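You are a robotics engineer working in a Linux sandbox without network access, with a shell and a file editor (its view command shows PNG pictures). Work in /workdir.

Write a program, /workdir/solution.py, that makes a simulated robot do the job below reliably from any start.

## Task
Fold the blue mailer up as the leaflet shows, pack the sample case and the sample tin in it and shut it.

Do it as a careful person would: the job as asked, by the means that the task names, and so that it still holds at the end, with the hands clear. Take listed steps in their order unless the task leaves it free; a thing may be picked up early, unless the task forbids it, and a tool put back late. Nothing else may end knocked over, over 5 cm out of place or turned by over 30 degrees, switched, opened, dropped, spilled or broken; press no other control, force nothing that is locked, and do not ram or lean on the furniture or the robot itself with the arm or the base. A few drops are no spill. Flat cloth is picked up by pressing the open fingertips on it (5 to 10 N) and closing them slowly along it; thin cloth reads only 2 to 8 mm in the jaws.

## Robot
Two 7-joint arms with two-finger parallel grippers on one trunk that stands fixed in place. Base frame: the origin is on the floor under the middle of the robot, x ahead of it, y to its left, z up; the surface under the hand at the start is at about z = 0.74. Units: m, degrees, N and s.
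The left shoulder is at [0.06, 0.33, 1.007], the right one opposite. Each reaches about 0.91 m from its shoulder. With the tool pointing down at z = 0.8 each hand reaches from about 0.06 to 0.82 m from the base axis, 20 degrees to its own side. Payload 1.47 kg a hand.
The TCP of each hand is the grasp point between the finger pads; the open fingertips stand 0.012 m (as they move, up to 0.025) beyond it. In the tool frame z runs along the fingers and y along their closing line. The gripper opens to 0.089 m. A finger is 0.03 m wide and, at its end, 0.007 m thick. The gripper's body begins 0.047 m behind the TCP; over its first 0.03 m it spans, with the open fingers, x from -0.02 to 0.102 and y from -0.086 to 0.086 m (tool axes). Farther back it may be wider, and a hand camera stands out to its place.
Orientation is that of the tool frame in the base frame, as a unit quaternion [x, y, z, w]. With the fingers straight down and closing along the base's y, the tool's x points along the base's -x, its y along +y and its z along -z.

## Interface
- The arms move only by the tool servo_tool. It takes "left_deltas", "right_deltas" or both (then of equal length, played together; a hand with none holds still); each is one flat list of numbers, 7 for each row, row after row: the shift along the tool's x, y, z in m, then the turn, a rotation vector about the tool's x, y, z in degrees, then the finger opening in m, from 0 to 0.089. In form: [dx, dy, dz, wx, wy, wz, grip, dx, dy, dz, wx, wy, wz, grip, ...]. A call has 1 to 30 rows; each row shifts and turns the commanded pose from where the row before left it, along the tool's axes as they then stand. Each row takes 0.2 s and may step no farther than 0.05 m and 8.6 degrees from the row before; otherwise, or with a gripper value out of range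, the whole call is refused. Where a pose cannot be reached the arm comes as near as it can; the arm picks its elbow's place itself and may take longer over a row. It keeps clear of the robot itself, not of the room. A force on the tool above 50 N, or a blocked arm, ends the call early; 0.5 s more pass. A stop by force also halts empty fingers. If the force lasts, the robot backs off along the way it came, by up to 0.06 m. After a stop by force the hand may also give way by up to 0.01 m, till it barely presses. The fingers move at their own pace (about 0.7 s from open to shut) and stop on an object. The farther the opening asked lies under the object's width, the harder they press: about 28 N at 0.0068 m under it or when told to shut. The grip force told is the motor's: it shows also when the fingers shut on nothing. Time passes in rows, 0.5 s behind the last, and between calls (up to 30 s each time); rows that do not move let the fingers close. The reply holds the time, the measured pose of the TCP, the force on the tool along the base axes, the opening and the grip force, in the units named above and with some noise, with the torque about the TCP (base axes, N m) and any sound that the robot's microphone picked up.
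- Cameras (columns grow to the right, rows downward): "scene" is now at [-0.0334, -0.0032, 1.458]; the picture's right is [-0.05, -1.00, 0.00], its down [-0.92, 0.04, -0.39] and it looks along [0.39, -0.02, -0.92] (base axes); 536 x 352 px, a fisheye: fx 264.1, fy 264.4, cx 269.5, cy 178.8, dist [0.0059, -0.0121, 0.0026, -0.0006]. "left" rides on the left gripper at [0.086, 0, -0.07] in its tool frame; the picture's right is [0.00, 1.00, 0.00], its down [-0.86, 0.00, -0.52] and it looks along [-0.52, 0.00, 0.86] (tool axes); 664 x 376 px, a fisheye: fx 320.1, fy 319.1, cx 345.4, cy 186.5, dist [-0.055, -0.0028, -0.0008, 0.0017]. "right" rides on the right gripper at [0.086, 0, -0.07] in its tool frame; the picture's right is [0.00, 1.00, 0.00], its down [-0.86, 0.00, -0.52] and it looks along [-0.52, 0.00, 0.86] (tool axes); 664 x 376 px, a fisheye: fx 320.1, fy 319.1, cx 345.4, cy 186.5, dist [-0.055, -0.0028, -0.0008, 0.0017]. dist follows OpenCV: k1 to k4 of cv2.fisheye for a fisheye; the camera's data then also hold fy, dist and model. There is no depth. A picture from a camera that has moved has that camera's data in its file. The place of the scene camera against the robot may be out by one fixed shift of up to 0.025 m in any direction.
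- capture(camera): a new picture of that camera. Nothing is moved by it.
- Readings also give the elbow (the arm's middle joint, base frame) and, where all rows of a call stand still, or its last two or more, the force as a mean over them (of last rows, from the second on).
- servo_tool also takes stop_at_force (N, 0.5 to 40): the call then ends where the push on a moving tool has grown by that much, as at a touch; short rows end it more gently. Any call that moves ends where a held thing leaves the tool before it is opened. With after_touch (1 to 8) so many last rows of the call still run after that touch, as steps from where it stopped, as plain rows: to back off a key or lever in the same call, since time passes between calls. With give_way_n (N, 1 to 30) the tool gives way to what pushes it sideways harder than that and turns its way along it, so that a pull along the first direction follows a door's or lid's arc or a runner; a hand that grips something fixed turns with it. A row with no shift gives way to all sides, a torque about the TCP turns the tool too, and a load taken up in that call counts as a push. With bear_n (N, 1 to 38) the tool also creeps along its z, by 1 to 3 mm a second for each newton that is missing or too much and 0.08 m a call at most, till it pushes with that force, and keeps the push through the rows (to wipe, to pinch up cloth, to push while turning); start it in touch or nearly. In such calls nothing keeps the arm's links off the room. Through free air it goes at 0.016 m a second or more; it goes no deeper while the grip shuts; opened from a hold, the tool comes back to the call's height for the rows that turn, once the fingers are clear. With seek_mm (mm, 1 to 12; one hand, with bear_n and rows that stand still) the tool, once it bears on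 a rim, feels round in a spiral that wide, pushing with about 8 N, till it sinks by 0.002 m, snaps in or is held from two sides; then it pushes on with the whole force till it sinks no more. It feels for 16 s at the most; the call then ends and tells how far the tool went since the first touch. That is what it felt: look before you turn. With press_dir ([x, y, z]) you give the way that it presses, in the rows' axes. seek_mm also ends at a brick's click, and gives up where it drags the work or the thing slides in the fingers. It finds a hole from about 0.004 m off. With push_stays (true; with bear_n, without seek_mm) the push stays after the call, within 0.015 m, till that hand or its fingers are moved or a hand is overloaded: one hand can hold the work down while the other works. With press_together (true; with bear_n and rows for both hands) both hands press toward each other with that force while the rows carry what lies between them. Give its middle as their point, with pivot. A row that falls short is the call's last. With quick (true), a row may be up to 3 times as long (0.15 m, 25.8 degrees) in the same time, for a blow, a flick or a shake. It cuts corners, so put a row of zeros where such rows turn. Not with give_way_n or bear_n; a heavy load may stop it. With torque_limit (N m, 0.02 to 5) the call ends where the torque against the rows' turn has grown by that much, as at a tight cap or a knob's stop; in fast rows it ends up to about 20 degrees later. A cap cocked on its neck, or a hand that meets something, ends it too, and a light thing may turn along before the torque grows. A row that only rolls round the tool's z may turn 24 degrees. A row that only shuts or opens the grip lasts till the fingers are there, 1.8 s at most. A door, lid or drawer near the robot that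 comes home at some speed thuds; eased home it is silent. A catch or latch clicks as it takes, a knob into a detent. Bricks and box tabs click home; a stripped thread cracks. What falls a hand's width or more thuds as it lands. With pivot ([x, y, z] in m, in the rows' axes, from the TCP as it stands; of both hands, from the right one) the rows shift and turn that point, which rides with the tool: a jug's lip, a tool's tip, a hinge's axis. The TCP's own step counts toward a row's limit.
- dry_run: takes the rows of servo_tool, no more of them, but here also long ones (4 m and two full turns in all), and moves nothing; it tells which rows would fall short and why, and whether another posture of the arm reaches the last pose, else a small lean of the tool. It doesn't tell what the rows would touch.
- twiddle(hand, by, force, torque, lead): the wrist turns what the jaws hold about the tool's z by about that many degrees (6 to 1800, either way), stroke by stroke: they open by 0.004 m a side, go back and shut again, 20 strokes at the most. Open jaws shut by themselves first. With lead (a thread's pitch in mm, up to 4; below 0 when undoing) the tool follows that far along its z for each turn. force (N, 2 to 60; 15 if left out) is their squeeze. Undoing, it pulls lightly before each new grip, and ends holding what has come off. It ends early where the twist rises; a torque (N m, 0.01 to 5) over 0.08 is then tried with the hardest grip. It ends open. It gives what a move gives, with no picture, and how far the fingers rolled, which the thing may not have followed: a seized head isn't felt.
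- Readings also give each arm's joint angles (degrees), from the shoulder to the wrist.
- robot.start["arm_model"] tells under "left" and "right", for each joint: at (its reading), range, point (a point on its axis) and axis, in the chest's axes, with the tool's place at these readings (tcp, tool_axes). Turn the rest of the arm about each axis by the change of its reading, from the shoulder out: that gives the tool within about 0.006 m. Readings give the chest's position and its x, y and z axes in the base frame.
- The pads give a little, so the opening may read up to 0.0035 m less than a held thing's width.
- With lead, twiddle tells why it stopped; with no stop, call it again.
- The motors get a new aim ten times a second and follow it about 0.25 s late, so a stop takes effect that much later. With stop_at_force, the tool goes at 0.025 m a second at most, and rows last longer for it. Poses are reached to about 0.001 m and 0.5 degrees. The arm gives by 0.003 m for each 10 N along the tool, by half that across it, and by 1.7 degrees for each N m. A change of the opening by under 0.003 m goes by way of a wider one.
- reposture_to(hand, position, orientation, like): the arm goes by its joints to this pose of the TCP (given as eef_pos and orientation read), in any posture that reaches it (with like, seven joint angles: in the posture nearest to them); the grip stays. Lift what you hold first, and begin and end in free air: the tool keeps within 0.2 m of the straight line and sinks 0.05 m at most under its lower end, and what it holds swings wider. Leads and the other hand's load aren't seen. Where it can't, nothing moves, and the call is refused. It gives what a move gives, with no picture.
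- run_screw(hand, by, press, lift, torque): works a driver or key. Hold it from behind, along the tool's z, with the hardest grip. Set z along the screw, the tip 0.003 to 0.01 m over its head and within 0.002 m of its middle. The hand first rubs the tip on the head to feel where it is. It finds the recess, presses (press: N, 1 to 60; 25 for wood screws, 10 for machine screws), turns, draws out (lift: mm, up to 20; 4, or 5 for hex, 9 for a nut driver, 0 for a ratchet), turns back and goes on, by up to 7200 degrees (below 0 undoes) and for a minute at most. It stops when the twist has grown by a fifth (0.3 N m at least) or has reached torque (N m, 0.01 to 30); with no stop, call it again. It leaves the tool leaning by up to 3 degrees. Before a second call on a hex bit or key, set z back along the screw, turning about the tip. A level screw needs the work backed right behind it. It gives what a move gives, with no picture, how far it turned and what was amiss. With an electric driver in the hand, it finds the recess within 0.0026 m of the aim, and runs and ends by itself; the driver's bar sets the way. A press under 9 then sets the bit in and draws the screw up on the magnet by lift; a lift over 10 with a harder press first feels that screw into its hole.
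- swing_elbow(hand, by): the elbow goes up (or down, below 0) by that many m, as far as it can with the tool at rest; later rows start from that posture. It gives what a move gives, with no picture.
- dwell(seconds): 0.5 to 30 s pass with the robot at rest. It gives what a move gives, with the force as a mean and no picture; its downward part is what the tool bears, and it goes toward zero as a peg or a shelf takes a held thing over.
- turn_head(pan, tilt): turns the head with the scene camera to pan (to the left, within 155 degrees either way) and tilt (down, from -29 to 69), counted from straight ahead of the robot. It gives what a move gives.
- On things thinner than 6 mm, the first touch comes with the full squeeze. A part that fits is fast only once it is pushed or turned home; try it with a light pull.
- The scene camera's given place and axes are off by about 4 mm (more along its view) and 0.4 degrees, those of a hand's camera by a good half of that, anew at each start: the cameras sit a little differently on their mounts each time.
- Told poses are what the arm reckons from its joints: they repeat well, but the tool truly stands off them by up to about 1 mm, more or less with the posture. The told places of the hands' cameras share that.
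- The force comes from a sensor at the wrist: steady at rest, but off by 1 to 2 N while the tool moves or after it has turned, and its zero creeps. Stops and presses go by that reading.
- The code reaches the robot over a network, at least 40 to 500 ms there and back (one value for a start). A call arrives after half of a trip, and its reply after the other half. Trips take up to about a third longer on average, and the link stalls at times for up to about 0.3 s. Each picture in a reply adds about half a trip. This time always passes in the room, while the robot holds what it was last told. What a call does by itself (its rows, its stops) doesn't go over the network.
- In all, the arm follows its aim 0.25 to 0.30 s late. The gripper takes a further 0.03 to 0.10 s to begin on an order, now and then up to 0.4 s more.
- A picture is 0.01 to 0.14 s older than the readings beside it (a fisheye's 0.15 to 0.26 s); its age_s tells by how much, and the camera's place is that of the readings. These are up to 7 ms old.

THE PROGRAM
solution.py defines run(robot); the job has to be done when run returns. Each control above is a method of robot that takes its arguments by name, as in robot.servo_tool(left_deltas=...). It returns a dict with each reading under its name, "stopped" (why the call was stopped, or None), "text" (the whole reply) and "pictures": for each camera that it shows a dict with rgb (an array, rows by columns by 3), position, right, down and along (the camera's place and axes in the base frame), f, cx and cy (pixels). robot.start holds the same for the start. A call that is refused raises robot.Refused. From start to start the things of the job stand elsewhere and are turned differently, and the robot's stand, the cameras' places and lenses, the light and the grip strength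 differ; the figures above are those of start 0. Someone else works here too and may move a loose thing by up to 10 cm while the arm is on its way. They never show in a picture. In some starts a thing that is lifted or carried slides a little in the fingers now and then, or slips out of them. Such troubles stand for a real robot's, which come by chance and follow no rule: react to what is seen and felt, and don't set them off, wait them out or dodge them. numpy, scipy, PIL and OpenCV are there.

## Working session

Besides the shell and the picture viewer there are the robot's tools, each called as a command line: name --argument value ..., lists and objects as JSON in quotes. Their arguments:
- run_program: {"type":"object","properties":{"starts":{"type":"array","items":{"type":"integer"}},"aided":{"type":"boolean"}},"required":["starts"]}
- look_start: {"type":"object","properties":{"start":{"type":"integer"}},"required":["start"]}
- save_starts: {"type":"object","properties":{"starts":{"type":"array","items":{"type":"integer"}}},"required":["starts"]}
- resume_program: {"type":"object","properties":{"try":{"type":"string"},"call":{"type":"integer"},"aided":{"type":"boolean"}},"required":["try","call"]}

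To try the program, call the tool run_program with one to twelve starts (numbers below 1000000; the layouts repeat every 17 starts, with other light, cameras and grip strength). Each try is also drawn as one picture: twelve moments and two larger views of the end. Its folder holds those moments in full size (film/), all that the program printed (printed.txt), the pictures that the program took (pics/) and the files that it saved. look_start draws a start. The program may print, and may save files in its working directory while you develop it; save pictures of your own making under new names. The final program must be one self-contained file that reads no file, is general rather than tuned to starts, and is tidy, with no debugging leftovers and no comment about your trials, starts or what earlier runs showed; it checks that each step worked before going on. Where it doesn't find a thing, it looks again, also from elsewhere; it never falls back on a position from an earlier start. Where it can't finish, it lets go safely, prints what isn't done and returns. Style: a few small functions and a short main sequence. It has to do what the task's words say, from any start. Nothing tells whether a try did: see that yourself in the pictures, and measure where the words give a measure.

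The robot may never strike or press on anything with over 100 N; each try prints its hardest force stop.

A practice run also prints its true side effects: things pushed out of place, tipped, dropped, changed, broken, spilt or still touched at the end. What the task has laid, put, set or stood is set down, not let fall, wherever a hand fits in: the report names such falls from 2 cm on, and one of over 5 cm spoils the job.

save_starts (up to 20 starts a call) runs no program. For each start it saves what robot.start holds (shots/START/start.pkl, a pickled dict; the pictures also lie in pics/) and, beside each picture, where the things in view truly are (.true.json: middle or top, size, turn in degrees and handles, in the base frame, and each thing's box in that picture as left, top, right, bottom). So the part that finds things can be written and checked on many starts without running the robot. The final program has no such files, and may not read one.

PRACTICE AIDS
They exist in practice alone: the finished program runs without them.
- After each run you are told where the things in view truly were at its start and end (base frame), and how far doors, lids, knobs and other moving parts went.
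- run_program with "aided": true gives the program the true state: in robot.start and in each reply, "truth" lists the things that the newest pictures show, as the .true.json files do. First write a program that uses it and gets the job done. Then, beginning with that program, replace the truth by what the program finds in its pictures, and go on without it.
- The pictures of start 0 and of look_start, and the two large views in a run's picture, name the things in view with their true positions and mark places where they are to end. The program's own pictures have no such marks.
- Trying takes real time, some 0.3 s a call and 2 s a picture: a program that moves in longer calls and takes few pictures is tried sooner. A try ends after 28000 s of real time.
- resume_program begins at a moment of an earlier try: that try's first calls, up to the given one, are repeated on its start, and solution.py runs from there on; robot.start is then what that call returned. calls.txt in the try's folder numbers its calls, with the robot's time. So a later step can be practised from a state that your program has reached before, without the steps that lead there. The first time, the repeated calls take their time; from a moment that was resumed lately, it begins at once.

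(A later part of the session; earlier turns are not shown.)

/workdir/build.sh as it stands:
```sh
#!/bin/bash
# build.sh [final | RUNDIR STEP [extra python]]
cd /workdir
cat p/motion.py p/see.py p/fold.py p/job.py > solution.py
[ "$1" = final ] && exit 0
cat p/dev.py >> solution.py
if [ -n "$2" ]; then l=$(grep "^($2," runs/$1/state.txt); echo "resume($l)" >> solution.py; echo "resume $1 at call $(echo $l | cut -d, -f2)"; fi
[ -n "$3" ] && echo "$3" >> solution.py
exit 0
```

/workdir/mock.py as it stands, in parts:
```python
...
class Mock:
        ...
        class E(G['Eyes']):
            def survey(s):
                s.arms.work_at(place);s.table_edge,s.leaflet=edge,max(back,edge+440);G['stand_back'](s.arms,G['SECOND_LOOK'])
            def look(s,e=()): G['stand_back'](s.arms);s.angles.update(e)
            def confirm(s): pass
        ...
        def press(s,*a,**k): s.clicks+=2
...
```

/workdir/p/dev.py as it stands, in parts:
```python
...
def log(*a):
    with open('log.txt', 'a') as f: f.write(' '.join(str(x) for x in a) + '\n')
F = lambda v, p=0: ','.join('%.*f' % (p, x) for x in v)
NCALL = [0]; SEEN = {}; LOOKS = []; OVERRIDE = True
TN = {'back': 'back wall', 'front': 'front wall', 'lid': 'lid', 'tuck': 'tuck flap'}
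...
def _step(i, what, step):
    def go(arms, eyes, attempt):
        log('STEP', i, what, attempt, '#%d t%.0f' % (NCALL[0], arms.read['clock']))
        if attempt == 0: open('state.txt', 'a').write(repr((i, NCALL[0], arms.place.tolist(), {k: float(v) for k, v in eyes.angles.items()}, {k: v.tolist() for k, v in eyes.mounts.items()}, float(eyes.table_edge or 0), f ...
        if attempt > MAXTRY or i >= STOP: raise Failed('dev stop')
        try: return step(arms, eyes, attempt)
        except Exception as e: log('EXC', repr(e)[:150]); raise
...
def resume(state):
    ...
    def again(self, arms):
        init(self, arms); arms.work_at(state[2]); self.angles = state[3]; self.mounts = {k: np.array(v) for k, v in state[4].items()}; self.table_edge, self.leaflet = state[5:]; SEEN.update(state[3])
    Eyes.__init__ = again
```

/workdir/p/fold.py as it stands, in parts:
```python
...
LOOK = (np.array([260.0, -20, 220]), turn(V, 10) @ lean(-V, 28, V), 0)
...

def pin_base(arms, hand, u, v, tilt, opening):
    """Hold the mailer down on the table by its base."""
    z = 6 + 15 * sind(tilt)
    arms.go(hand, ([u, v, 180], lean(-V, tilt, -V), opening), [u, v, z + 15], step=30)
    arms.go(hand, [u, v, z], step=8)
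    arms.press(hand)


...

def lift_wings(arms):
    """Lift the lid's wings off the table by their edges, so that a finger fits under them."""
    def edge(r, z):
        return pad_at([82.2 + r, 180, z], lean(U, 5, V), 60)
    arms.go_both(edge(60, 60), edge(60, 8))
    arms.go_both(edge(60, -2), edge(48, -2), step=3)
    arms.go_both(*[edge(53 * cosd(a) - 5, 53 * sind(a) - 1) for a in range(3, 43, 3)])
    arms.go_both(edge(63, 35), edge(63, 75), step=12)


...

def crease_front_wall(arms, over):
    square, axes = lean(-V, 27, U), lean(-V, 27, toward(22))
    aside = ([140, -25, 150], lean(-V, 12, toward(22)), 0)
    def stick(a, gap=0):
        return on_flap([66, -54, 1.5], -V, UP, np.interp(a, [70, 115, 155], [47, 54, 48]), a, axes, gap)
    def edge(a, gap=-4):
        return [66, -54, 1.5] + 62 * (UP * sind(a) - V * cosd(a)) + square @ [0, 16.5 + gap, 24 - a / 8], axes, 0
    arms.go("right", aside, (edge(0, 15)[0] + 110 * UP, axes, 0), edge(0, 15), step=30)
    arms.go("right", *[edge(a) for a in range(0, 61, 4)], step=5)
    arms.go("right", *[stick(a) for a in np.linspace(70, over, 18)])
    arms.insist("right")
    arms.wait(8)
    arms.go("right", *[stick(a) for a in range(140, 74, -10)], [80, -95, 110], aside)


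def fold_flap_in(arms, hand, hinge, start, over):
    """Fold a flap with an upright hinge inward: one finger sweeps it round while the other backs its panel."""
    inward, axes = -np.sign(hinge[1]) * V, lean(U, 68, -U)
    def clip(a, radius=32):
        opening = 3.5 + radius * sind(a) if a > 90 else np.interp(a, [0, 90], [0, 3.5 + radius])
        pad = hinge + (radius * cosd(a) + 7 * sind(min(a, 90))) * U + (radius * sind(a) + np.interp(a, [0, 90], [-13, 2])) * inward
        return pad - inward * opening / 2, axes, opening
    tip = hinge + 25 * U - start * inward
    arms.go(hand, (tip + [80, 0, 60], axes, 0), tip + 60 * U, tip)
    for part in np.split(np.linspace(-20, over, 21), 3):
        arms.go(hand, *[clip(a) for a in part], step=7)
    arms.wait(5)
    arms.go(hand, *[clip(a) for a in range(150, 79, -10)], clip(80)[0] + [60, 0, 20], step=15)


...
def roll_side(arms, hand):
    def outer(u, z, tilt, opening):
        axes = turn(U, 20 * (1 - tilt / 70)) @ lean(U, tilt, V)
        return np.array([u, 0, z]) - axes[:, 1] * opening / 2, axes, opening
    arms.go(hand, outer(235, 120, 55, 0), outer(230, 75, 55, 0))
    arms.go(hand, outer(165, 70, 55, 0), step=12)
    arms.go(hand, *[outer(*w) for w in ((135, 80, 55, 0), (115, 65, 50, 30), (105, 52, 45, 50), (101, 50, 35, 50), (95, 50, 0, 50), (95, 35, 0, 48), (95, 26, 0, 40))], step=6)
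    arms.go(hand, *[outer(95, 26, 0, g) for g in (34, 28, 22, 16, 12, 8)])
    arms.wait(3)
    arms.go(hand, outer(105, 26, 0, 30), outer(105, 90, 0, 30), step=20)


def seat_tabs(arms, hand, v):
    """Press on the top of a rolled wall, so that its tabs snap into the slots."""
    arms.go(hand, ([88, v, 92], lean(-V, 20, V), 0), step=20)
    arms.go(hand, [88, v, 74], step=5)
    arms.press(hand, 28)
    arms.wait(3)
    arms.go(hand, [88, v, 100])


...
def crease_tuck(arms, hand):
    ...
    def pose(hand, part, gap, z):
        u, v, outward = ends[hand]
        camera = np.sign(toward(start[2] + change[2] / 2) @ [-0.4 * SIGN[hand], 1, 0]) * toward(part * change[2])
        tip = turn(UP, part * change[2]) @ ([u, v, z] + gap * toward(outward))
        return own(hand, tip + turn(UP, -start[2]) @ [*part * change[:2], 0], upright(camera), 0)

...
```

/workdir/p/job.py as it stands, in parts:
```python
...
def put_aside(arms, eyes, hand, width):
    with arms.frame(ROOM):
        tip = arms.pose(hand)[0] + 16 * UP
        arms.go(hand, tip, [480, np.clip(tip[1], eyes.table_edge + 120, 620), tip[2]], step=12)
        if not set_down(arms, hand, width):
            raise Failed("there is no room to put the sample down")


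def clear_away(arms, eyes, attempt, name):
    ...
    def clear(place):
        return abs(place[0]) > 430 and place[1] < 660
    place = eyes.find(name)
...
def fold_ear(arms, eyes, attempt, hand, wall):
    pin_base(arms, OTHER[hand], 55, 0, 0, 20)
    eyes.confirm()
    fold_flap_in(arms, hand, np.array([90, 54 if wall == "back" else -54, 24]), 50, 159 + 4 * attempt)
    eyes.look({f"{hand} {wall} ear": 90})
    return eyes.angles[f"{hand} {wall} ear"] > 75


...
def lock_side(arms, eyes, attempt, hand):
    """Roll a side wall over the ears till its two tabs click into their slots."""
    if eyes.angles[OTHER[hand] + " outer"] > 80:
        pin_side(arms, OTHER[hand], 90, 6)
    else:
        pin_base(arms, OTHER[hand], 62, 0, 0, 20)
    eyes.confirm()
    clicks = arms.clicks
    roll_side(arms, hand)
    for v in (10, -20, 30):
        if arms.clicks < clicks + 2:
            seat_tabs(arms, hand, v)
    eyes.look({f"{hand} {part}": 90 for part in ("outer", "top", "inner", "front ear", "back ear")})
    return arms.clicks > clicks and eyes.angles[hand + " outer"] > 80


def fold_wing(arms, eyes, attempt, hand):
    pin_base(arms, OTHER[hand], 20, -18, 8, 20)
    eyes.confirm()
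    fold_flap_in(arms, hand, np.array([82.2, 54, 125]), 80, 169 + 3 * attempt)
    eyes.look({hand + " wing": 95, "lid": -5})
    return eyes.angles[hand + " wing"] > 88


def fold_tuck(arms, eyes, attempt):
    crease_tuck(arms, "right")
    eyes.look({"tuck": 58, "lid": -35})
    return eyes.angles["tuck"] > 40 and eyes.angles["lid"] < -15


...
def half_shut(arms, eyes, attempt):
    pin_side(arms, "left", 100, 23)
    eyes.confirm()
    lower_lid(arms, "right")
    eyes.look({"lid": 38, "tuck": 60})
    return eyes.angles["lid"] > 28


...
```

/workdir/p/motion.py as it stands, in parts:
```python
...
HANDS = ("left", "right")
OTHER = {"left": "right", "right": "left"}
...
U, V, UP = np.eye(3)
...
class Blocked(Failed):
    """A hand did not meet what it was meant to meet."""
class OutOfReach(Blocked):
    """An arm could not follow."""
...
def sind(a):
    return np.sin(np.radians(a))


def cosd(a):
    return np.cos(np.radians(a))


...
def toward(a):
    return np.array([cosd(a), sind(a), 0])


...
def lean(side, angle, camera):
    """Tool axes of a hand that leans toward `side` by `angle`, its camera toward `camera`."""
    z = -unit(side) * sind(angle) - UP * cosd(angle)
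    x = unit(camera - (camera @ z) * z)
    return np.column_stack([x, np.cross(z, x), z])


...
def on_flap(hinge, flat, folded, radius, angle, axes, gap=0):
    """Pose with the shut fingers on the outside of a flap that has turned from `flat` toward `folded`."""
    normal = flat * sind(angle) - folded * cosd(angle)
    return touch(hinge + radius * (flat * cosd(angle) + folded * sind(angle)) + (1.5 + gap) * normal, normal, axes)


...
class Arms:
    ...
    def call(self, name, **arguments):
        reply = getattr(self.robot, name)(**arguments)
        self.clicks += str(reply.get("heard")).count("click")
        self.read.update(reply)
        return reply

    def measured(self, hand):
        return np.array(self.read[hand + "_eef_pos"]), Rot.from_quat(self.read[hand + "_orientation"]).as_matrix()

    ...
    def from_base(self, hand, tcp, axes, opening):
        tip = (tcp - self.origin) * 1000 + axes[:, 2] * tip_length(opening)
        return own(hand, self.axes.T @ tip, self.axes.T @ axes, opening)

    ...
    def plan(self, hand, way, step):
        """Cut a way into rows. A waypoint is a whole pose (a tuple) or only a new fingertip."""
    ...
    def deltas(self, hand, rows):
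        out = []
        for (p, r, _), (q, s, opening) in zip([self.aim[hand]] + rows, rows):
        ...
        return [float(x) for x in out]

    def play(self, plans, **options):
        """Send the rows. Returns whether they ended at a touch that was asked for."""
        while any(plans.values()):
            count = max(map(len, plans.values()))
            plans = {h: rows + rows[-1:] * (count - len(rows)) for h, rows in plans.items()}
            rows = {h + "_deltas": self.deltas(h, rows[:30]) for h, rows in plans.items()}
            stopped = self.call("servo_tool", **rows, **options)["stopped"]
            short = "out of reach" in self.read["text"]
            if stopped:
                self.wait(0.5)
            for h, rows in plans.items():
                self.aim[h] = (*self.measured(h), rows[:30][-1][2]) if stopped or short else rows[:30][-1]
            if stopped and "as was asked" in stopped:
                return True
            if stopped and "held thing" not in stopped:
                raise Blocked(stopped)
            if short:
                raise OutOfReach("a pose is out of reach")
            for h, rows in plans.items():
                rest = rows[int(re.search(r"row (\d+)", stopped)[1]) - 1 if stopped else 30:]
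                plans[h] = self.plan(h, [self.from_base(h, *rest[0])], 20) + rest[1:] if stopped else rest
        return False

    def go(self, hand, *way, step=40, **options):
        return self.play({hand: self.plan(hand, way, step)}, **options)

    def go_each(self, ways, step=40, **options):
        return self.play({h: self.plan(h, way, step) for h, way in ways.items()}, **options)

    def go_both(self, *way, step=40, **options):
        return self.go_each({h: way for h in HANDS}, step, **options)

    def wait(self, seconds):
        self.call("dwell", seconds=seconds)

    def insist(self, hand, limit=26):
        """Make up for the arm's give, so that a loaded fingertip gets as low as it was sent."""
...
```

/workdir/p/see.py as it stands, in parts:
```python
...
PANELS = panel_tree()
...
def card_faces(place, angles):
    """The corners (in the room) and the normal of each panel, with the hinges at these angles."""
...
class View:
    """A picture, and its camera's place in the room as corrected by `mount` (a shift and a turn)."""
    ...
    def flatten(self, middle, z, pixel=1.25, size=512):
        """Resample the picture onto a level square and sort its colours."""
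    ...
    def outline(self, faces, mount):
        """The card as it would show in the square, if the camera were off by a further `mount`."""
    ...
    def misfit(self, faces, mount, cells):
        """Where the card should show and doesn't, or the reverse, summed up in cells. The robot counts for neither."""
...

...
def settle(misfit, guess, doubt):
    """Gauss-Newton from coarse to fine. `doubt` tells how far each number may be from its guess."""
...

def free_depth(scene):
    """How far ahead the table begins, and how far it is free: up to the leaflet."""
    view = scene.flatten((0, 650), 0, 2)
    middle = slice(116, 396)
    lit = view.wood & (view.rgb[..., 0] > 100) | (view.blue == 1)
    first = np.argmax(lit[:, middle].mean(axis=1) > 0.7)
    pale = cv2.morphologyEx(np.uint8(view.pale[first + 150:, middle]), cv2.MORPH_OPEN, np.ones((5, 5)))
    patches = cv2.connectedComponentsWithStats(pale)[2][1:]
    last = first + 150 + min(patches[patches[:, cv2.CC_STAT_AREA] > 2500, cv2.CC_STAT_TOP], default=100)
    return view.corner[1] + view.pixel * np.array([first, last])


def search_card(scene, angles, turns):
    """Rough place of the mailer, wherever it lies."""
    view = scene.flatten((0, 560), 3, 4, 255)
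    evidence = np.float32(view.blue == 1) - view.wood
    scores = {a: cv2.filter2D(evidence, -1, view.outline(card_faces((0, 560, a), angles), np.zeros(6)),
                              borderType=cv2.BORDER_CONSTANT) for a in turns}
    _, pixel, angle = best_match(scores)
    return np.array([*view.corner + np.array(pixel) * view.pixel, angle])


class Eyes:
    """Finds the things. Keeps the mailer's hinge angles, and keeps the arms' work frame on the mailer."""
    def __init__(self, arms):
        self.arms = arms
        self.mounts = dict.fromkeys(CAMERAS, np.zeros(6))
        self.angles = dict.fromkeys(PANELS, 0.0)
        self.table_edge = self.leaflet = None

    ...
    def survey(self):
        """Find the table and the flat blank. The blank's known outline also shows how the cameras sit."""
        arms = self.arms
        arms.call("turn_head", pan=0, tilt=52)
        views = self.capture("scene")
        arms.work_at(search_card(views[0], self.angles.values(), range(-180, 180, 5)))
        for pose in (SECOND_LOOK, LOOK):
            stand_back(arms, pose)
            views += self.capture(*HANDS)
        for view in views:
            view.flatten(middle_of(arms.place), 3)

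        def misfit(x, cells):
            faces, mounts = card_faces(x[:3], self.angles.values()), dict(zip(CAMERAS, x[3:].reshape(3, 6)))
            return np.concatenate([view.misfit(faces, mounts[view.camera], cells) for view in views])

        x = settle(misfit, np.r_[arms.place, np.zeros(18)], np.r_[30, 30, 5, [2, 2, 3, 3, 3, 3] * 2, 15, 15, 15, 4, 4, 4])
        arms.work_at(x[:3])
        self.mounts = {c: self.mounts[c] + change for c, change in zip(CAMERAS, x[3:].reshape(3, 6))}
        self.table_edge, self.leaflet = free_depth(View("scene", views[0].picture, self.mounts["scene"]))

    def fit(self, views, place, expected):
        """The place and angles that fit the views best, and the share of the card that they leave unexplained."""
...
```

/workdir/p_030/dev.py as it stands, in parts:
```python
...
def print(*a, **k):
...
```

View /tmp/m.png

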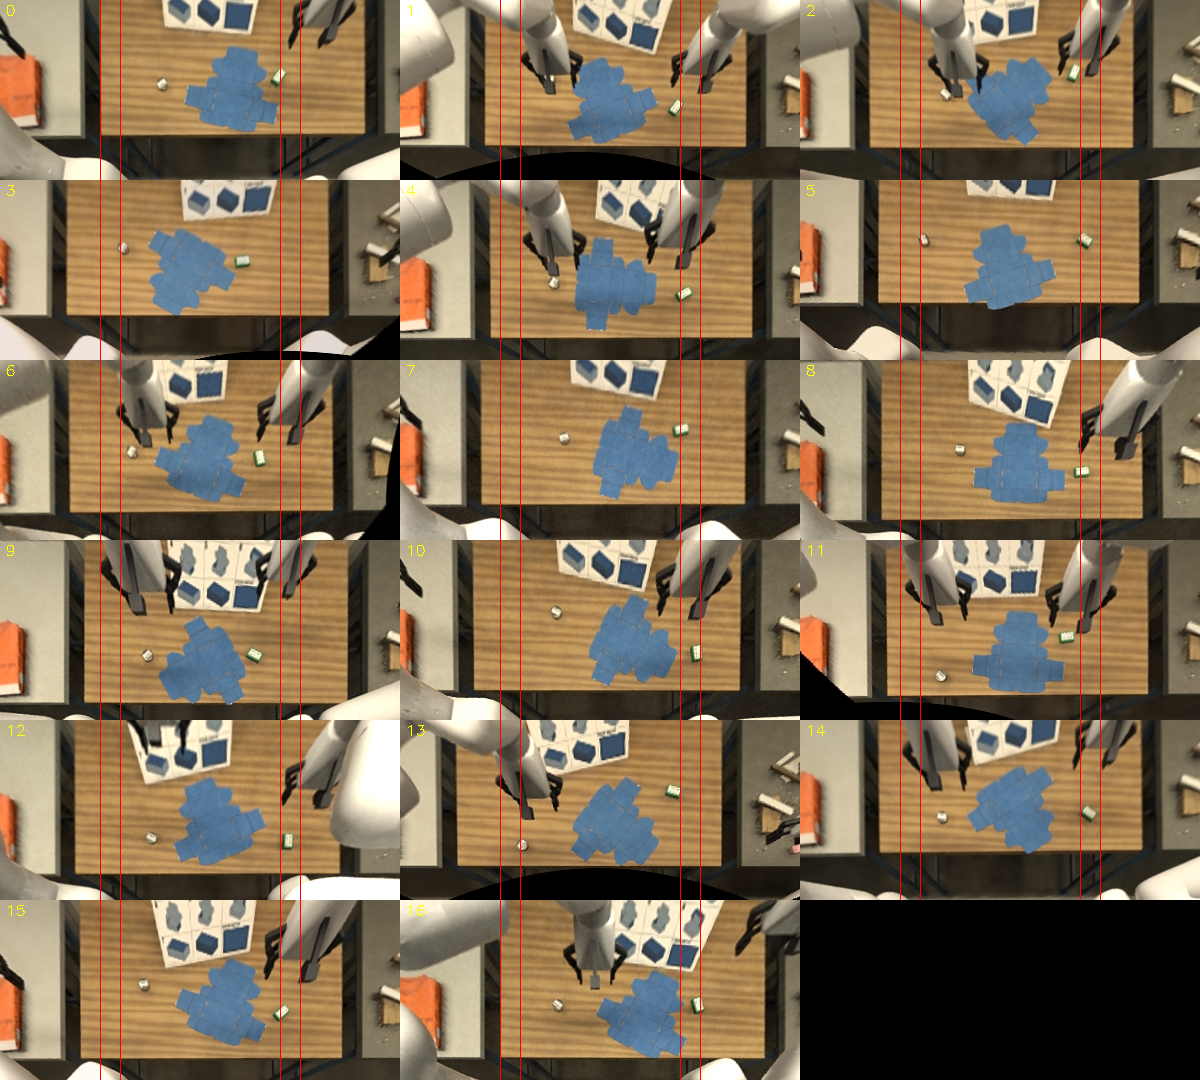

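```bash
cd /workdir
python3 - <<'E'
def sub(f,*pairs):
    s=open(f).read()
    for a,b in zip(pairs[::2],pairs[1::2]):
        assert a in s,a
        s=s.replace(a,b)
    open(f,'w').write(s)
def cut(f,a,b):
    s=open(f).read();i=s.index(a);return s[i:s.index(b,i)]
open('ed.py','w').write('''def sub(f,*pairs):
    f='/workdir/p/'+f+'.py';s=open(f).read()
    for a,b in zip(pairs[::2],pairs[1::2]):
        if isinstance(a,tuple): i=s.index(a[0]);a=s[i:s.index(a[1],i+1) if a[1] else None]
        assert a in s,a
        s=s.replace(a,b)
    open(f,'w').write(s)
''')
from ed import sub
sub('motion',('    def play(','    def go('),'''    def play(self, plans, **options):
        """Send the rows. Returns whether they ended at a touch that was asked for."""
        while any(plans.values()):
            count = max(map(len, plans.values()))
            plans = {h: rows + rows[-1:] * (count - len(rows)) for h, rows in plans.items()}
            rows = {h + "_deltas": self.deltas(h, rows[:30]) for h, rows in plans.items()}
            stopped = self.call("servo_tool", **rows, **options)["stopped"]
            self.aim.update({h: rows[:30][-1] for h, rows in plans.items()})
            if not stopped and "out of reach" in self.read["text"]:
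                self.take_stock(plans)
                raise OutOfReach("a pose is out of reach")
            if not stopped:
                plans = {h: rows[30:] for h, rows in plans.items()}
                continue
            meant = dict(self.aim)
            self.take_stock(HANDS)
            if "as was asked" in stopped:
                return True
            if "held thing" not in stopped:
                raise Blocked(stopped)
            for h in HANDS:
                rest = plans[h][int(re.search(r"row (\\d+)", stopped)[1]) - 1:] if h in plans else [meant[h]]
                plans[h] = self.plan(h, [self.from_base(h, *rest[0])], 4) + rest[1:]
        return False

    def take_stock(self, hands):
        """After a call has ended early, the rows go on from where the hands have come to rest."""
        self.wait(0.5)
        self.aim.update({h: (*self.measured(h), self.aim[h][2]) for h in hands})

''')
sub('fold',('def pin_base','def lift_wings'),'''def pin_base(arms, hand, u, v=0, tilt=0, opening=0):
    """Hold the mailer down on the table by its base."""
    z = 6 + 15 * sind(tilt)
    arms.go(hand, ([u, v, 180], lean(-V, tilt, -V), opening), [u, v, z + 15], step=30)
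    arms.go(hand, [u, v, z], step=8)
    arms.press(hand)


def pin_side(arms, hand, u, v, tilt):
    """Hold the mailer down by the top of a finished side wall."""
    arms.go(hand, ([u + 30, v, 130], lean(U, tilt, U), 0), [u, v, 78], step=30)
    arms.go(hand, [u, v, 67], step=5)
    arms.press(hand, 20, tilt / 2)


''',
('def crease_front_wall','def fold_flap_in'),'''def crease_front_wall(arms, over):
    def leaning(tilt):
        return lean(-V, tilt, toward(12))
    def stick(a):
        return on_flap([60, -54, 1.5], -V, UP, np.interp(a, [70, 115, 155], [47, 54, 48]), a, leaning(27))
    def edge(a, gap=-4):
        offset = lean(-V, 17, U) @ [0, 15.5 + gap, 24 - a / 8]
        return [60, -54, 1.5] + 62 * (UP * sind(a) - V * cosd(a)) + offset, leaning(17), 0
    aside = ([140, -25, 150], leaning(12), 0)
    arms.go("right", aside, (edge(0, 12)[0] + 110 * UP, leaning(17), 0), edge(0, 12), step=30)
    arms.go("right", *[edge(a) for a in range(0, 61, 4)], step=5)
    arms.go("right", *[stick(a) for a in np.linspace(70, over, 18)])
    arms.insist("right")
    arms.wait(8)
    arms.go("right", *[stick(a) for a in range(140, 74, -10)], [80, -90, 110], aside)


''',
'def fold_flap_in(arms, hand, hinge, start, over):','def fold_flap_in(arms, hand, hinge, radius, start, over):',
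'def clip(a, radius=32):','def clip(a):',
'''    arms.go(hand, *[outer(95, 26, 0, g) for g in (34, 28, 22, 16, 12, 8)])
''','''    arms.go(hand, *[outer(min(95, 90 + g / 2), 26, 0, g) for g in (34, 28, 22, 16, 12, 8, 4, 0)])
''',
'''def seat_tabs''','''def seat_tabs''')
sub('job','55, 0, 0, 20)','55)','62, 0, 0, 20)','55)','20, -18, 8, 20)','20, -18, 8)','OTHER[hand], 90, 6)','OTHER[hand], 90, 0, 6)','"left", 100, 23)','"left", 100, 0, 23)',
'24]), 50, 159','24]), 32, 50, 159','np.array([82.2, 54, 125]), 80,','np.array([82.2, 54, 102]), 35, 70,',
'''        if arms.clicks < clicks + 2:
            seat_tabs(arms, hand, v)
''','''        seat_tabs(arms, hand, v)
        if arms.clicks >= clicks + 2:
            break
''',
'''    crease_tuck(arms, "right")
''','''    pin_side(arms, "left", 90, -36, 8)
    eyes.confirm()
    crease_tuck(arms, "right")
''',
'[480, np.clip','[eyes.far_side[hand], np.clip',
'abs(place[0]) > 430 and','abs(place[0]) > eyes.far_side[HANDS[int(place[0] > 0)]] - 30 and')
sub('see',('def free_depth','def search_card'),'''def free_table(scene):
    """Where the table begins, how far ahead it is free (up to the leaflet), and its left and right ends."""
    view = scene.flatten((0, 650), 0, 2, 600)
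    middle = slice(160, 440)
    lit = view.wood & (view.rgb[..., 0] > 100) | (view.blue == 1)
    first = np.argmax(lit[:, middle].mean(axis=1) > 0.7)
    ends = np.flatnonzero(lit[first + 5:first + 40].mean(axis=0) > 0.5)[[0, -1]]
    pale = cv2.morphologyEx(np.uint8(view.pale[first + 150:, middle]), cv2.MORPH_OPEN, np.ones((5, 5)))
    patches = cv2.connectedComponentsWithStats(pale)[2][1:]
    last = first + 150 + min(patches[patches[:, cv2.CC_STAT_AREA] > 2500, cv2.CC_STAT_TOP], default=100)
    return *view.corner[1] + view.pixel * np.array([first, last]), view.corner[0] + view.pixel * ends


''','self.table_edge = self.leaflet = None','self.table_edge = self.leaflet = self.far_side = None',
'''self.table_edge, self.leaflet = free_depth(View("scene", views[0].picture, self.mounts["scene"]))
''','''self.table_edge, self.leaflet, ends = free_table(View("scene", views[0].picture, self.mounts["scene"]))
        self.far_side = dict(zip(HANDS, np.clip(abs(ends) - 70, 400, 480)))
''')
sub('dev',"float(eyes.leaflet or 0)))","float(eyes.leaflet or 0), {k: float(v) for k, v in (eyes.far_side or {}).items()}))","self.table_edge, self.leaflet = state[5:]","self.table_edge, self.leaflet, self.far_side = (*state[5:], dict(left=430, right=480))[:3]")
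E
sed -i "s/s.table_edge,s.leaflet=edge,max(back,edge+440);/s.table_edge,s.leaflet,s.far_side=edge,max(back,edge+440),dict(left=430,right=480);/" mock.py; python3 mock.py 9 5 | cut -c1-200
cat > t7.py <<'E'
# refit saved looks offline
import pickle,sys,glob,time,numpy as np,cv2
from multiprocessing import Pool
G={};exec(''.join(open(f'/workdir/p/{f}.py').read() for f in('motion','see','fold','job')),G);globals().update({k:v for k,v in G.items() if not k.startswith('__')})
AB = lambda n: ''.join(w[0] for w in n.split()) if ' ' in n else n
def load(f):
    d=pickle.load(open(f,'rb'));e=Eyes(None);e.mounts=d['mounts'];e.angles=d['angles'];e.table_edge,e.leaflet=d['depth']
    return d,e,[View(c,dict(p,rgb=cv2.imdecode(p['rgb'],1)),d['mounts'][c]) for c,p in d['pics']]
def one(f):
    cv2.setNumThreads(1);d,e,views=load(f);t=time.process_time();bad,x=e.fit(views,d['place'],d['expected']);tx=d['true'] if d['true'] is not None else d['x']
    return '%s bad%.3f %.0fs '%(f[5:-4],bad,time.process_time()-t)+','.join('%.1f'%v for v in (x-tx)[:3])+' '+' '.join('%s=%.0f%+.0f'%(AB(n),b,a-b) for n,a,b in zip(PANELS,x[3:],tx[3:]) if abs(a-b)>(4 if n in d['expected'] else 12))
if __name__=='__main__':
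    for l in Pool(8).map(one,sys.argv[1:]): print(l)
E
nproc; python3 t7.py runs/034_start0/look4[0-8]*.pkl
```

```text
MOCK call 2 find_mailer:831 short 0 hands 494 table 279 ('left', [-29, -18, 14, 121, 4, 77, 163]) ('right', [19, -20, -28, 120, -9, 77, 175])
MOCK call 73 fold_front_wall:891 crease_front_wall:617 short 0 hands 56 table -25
MOCK call 74 fold_front_wall:891 crease_front_wall:618 short 0 hands 45 table -23
MOCK call 90 fold_ear:908 fold_flap_in:633 short 0 hands 137 table 10 ('right', [46, 35, -47, 144, 95, 92, -168])
MOCK call 91 fold_ear:908 fold_flap_in:635 short 0 hands 124 table 10 ('right', [42, 40, -46, 135, 95, 94, -163])
MOCK call 164 lock_side:929 roll_side:661 short 0 hands 3 table 16
MOCK call 224 pack:966 short 0 hands 302 table 22 ('right', [30, 10, -6, 124, 1, 46, -157])
The mailer is folded, packed and shut.
mock ok 9 262 calls 876 s
MOCK call 1 find_mailer:831 short 0 hands 495 table 310 ('left', [-41, -19, 24, 120, 8, 77, 160]) ('right', [-19, -17, 5, 121, 1, 77, 165])
MOCK call 56 fold_front_wall:891 crease_front_wall:617 short 0 hands 56 table -25 ('right', [23, 21, 12, 139, -64, 15, 174])
MOCK call 57 fold_front_wall:891 crease_front_wall:618 short 0 hands 45 table -23 ('right', [13, 14, 21, 136, -41, 22, 149])
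MOCK call 58 fold_front_wall:891 crease_front_wall:619 short 0 hands 15 table 16 ('right', [24, 23, 5, 126, -64, 16, 167])
MOCK call 60 fold_front_wall:891 crease_front_wall:622 short 0 hands 16 table 16 ('right', [19, 3, 4, 127, -8, 40, 108])
MOCK call 67 fold_ear:908 fold_flap_in:633 short 0 hands 137 table 10 ('right', [13, 31, -15, 133, 86, 76, -162])
MOCK call 89 fold_ear:908 fold_flap_in:633 short 0 hands 137 table 10 ('left', [15, 31, -17, 133, 86, 77, -162])
MOCK call 141 lock_side:929 roll_side:661 short 0 hands 3 table 16
The mailer is folded, packed and shut.
mock ok 5 238 calls 782 s
2
034_start0/look413 bad0.004 2s 0.1,-0.1,-0.4 lw=100-5
034_start0/look438 bad0.028 2s 0.6,-2.1,-1.3 rw=20+160
034_start0/look461 bad0.008 2s -0.6,-1.2,0.4 
034_start0/look486 bad0.014 2s -0.4,-1.8,0.4 
```

```bash
cd /workdir && python3 - <<'E'
from ed import sub
sub('fold','toward(12))','toward(20))','on_flap([60, -54','on_flap([65, -54','return [60, -54, 1.5] + 62','return [65, -54, 1.5] + 62','15.5 + gap','16.5 + gap')
sub('job','''    else:
        pin_base(arms, OTHER[hand], 55)''','''    else:
        pin_base(arms, OTHER[hand], 63)''')
E
cat > t8.py <<'E'
from t7 import *
rows=[]
for f in sys.argv[1:]:
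    d,e,views=load(f);bad,x=e.fit(views,d['place'],d['expected']);r=[]
    for v in views:
        im=np.uint8(np.clip(v.rgb*(0.55+0.45*v.known[...,None]),0,255)).copy()
        for y,c in((d['true'],(0,255,0)),(x,(255,0,0))):
            if y is not None: cv2.drawContours(im,cv2.findContours(np.uint8(v.outline(card_faces(y[:3],y[3:]),np.zeros(6))>.4),1,1)[0],-1,c)
        r.append(cv2.resize(im[::-1],(420,420),interpolation=cv2.INTER_AREA))
    rows.append(np.hstack(r))
cv2.imwrite('/tmp/m.png',np.vstack(rows)[...,::-1])
E
python3 t8.py runs/034_start0/look4{38,86}.pkl
```

```text
(no output)
```

View /tmp/m.png

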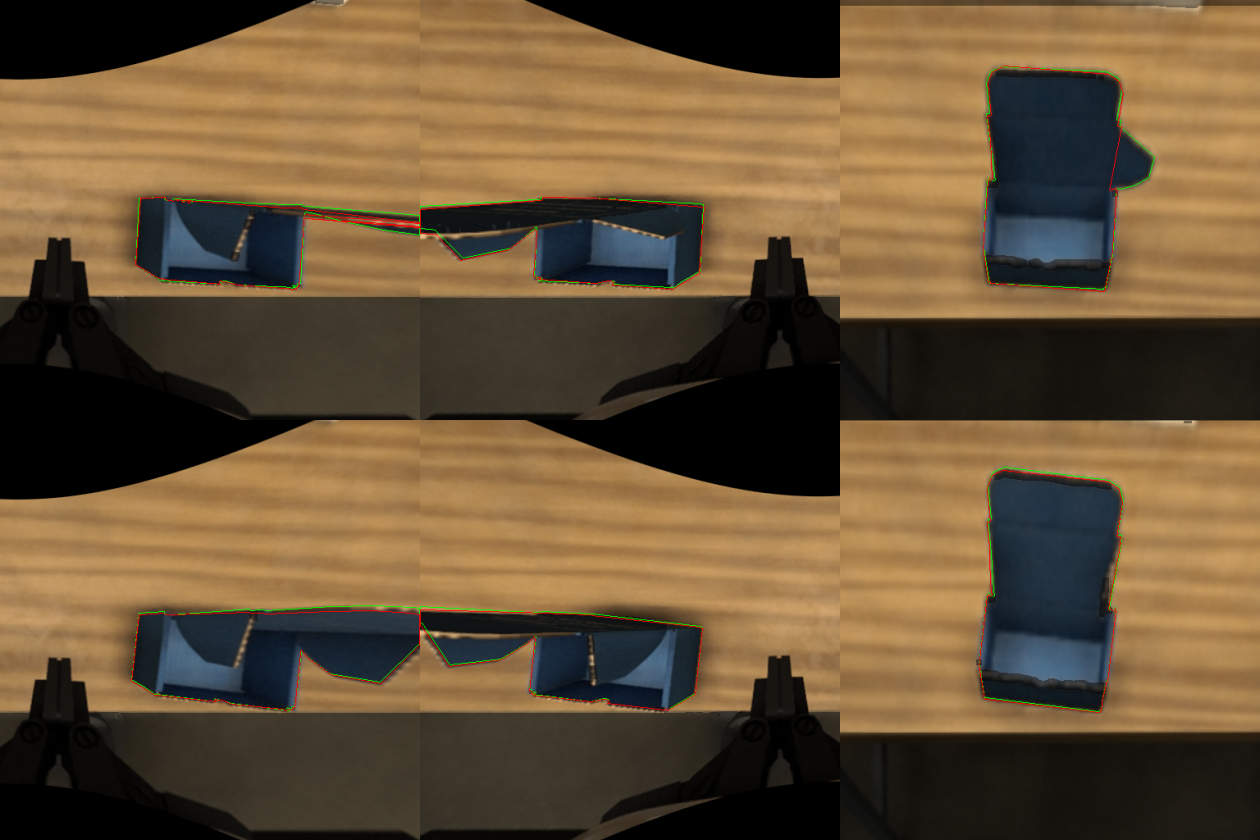

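```bash
cd /workdir && python3 - <<'E'
from ed import sub
sub('see',('''        x = settle(misfit, guess, doubt)
        for i in''','        return np.mean([view.unexplained'),'''        x = settle(misfit, guess, doubt)
        for i in np.flatnonzero(doubt == 20):
            other = min((np.r_[x[:i], a, x[i + 1:]] for a in range(-45, 121, 15)), key=cost)
            if abs(other[i] - x[i]) > 15 and cost(other) < cost(x) - 50:
                x = settle(misfit, other, doubt)
''','''        doubt = np.array([10, 10, 5]''','''        def cost(x):
            return np.sum(misfit(x, 32) ** 2)

        doubt = np.array([10, 10, 5]''','def misfit(x, cells=32)','def misfit(x, cells)')
E
cat > /tmp/c.py <<'E'
import sys;sys.path.insert(0,'/workdir')
from t7 import *
for f in sys.argv[1:]:
    d,e,views=load(f);bad,x=e.fit(views,d['place'],d['expected'])
    cost=lambda x:sum(np.sum(v.misfit(card_faces(x[:3],x[3:]),np.zeros(6),32)**2) for v in views)
    for i,n in enumerate(PANELS,3):
        if n in d['expected'] and n!='lid': print(f[5:-4],AB(n),round(d['true'][i]),round(x[i]),round(cost(x)),[round(cost(np.r_[x[:i],a,x[i+1:]])-cost(x)) for a in range(-30,121,15)])
E
python3 /tmp/c.py runs/034_start0/look{173,199,221,244,413,438,461,486}.pkl
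```

```text
034_start0/look173 rfe 93 97 182 [1020, 684, 384, 278, 176, 90, 60, 28, 4, 4, 20]
034_start0/look199 rbe 92 91 256 [466, 338, 198, 176, 111, 75, 37, 17, 0, 0, 2]
034_start0/look221 lfe 92 97 192 [668, 567, 252, 173, 112, 74, 54, 28, 7, -6, -6]
034_start0/look244 lbe 93 94 223 [524, 389, 200, 158, 122, 85, 46, 24, 2, 0, 0]
034_start0/look413 lw 100 95 454 [9472, 7484, 6431, 4602, 3375, 2452, 1620, 726, 72, 178, 999]
034_start0/look438 rw 20 2 995 [2653, 924, 18, 463, 1858, 3528, 4885, 5566, 5887, 5581, 4730]
034_start0/look461 rw 24 22 756 [3261, 2137, 1267, 244, 242, 1662, 2963, 3697, 3986, 3723, 3168]
034_start0/look486 rw 102 98 945 [6539, 6294, 5790, 4300, 3132, 2302, 1556, 651, 72, 116, 880]
```

```bash
cd /workdir && sed -i 's/OVERRIDE = True/OVERRIDE = False/' p/dev.py && python3 mock.py 9 | grep -v "find_m\|fold_ear" | cut -c1-150 && cat > t9.py <<'E'
from t7 import *
for d in sys.argv[1:]:
    import json
    f=sorted(glob.glob(d+'/pics/*_scene.png'));f=[x for x in f if '000_' not in x][0];j=json.load(open(f[:-3]+'json'));j['rgb']=cv2.imread(f)[...,::-1]
    m=pickle.load(open(sorted(glob.glob(d+'/look*.pkl'))[0],'rb'))['mounts']['scene']
    print(d,free_table(View('scene',j,m)))
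E
python3 t9.py runs/034_* runs/032_start{14,4,16}; ./build.sh
cat > sm.sh <<'E'
#!/bin/bash
# short summary of a run: sm.sh NNN [from step]
for d in /workdir/runs/$1_*; do echo "== $(basename $d)"; sed -n "/STEP ${2:-0} /,\$p" $d/log.txt | grep -v "^  " | grep -v "held thing" | sed -E 's/^STEP ([0-9]+) .* ([0-9]) #([0-9]+) t.*/@\1.\2/; s/^LOOK #[0-9]+ //; s/ bad0.00[0-9]//; s/ [0-9]s / /; s/ ERR .*//' | tr '\n' ' ' | sed 's/ @/\n@/g' | cut -c1-${3:-200} | tr '\n' ';'; echo; done
E
chmod +x sm.sh
```

```text
MOCK call 73 fold_front_wall:894 crease_front_wall:620 short 0 hands 57 table -25
MOCK call 74 fold_front_wall:894 crease_front_wall:621 short 0 hands 51 table -24
MOCK call 164 lock_side:932 roll_side:664 short 0 hands 11 table 16
MOCK call 224 pack:969 short 0 hands 302 table 22 ('right', [30, 10, -6, 124, 1, 46, -157])
The mailer is folded, packed and shut.
mock ok 9 262 calls 876 s
runs/034_start0 (np.float64(417.0), np.float64(913.0), array([-501.,  599.]))
runs/034_start11 (np.float64(321.0), np.float64(805.0), array([-547.,  599.]))
runs/034_start5 (np.float64(471.0), np.float64(981.0), array([-599.,  599.]))
runs/034_start9 (np.float64(269.0), np.float64(723.0), array([-549.,  599.]))
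runs/032_start14 (np.float64(417.0), np.float64(849.0), array([-595.,  599.]))
runs/032_start4 (np.float64(317.0), np.float64(827.0), array([-551.,  599.]))
runs/032_start16 (np.float64(319.0), np.float64(769.0), array([-503.,  599.]))
```

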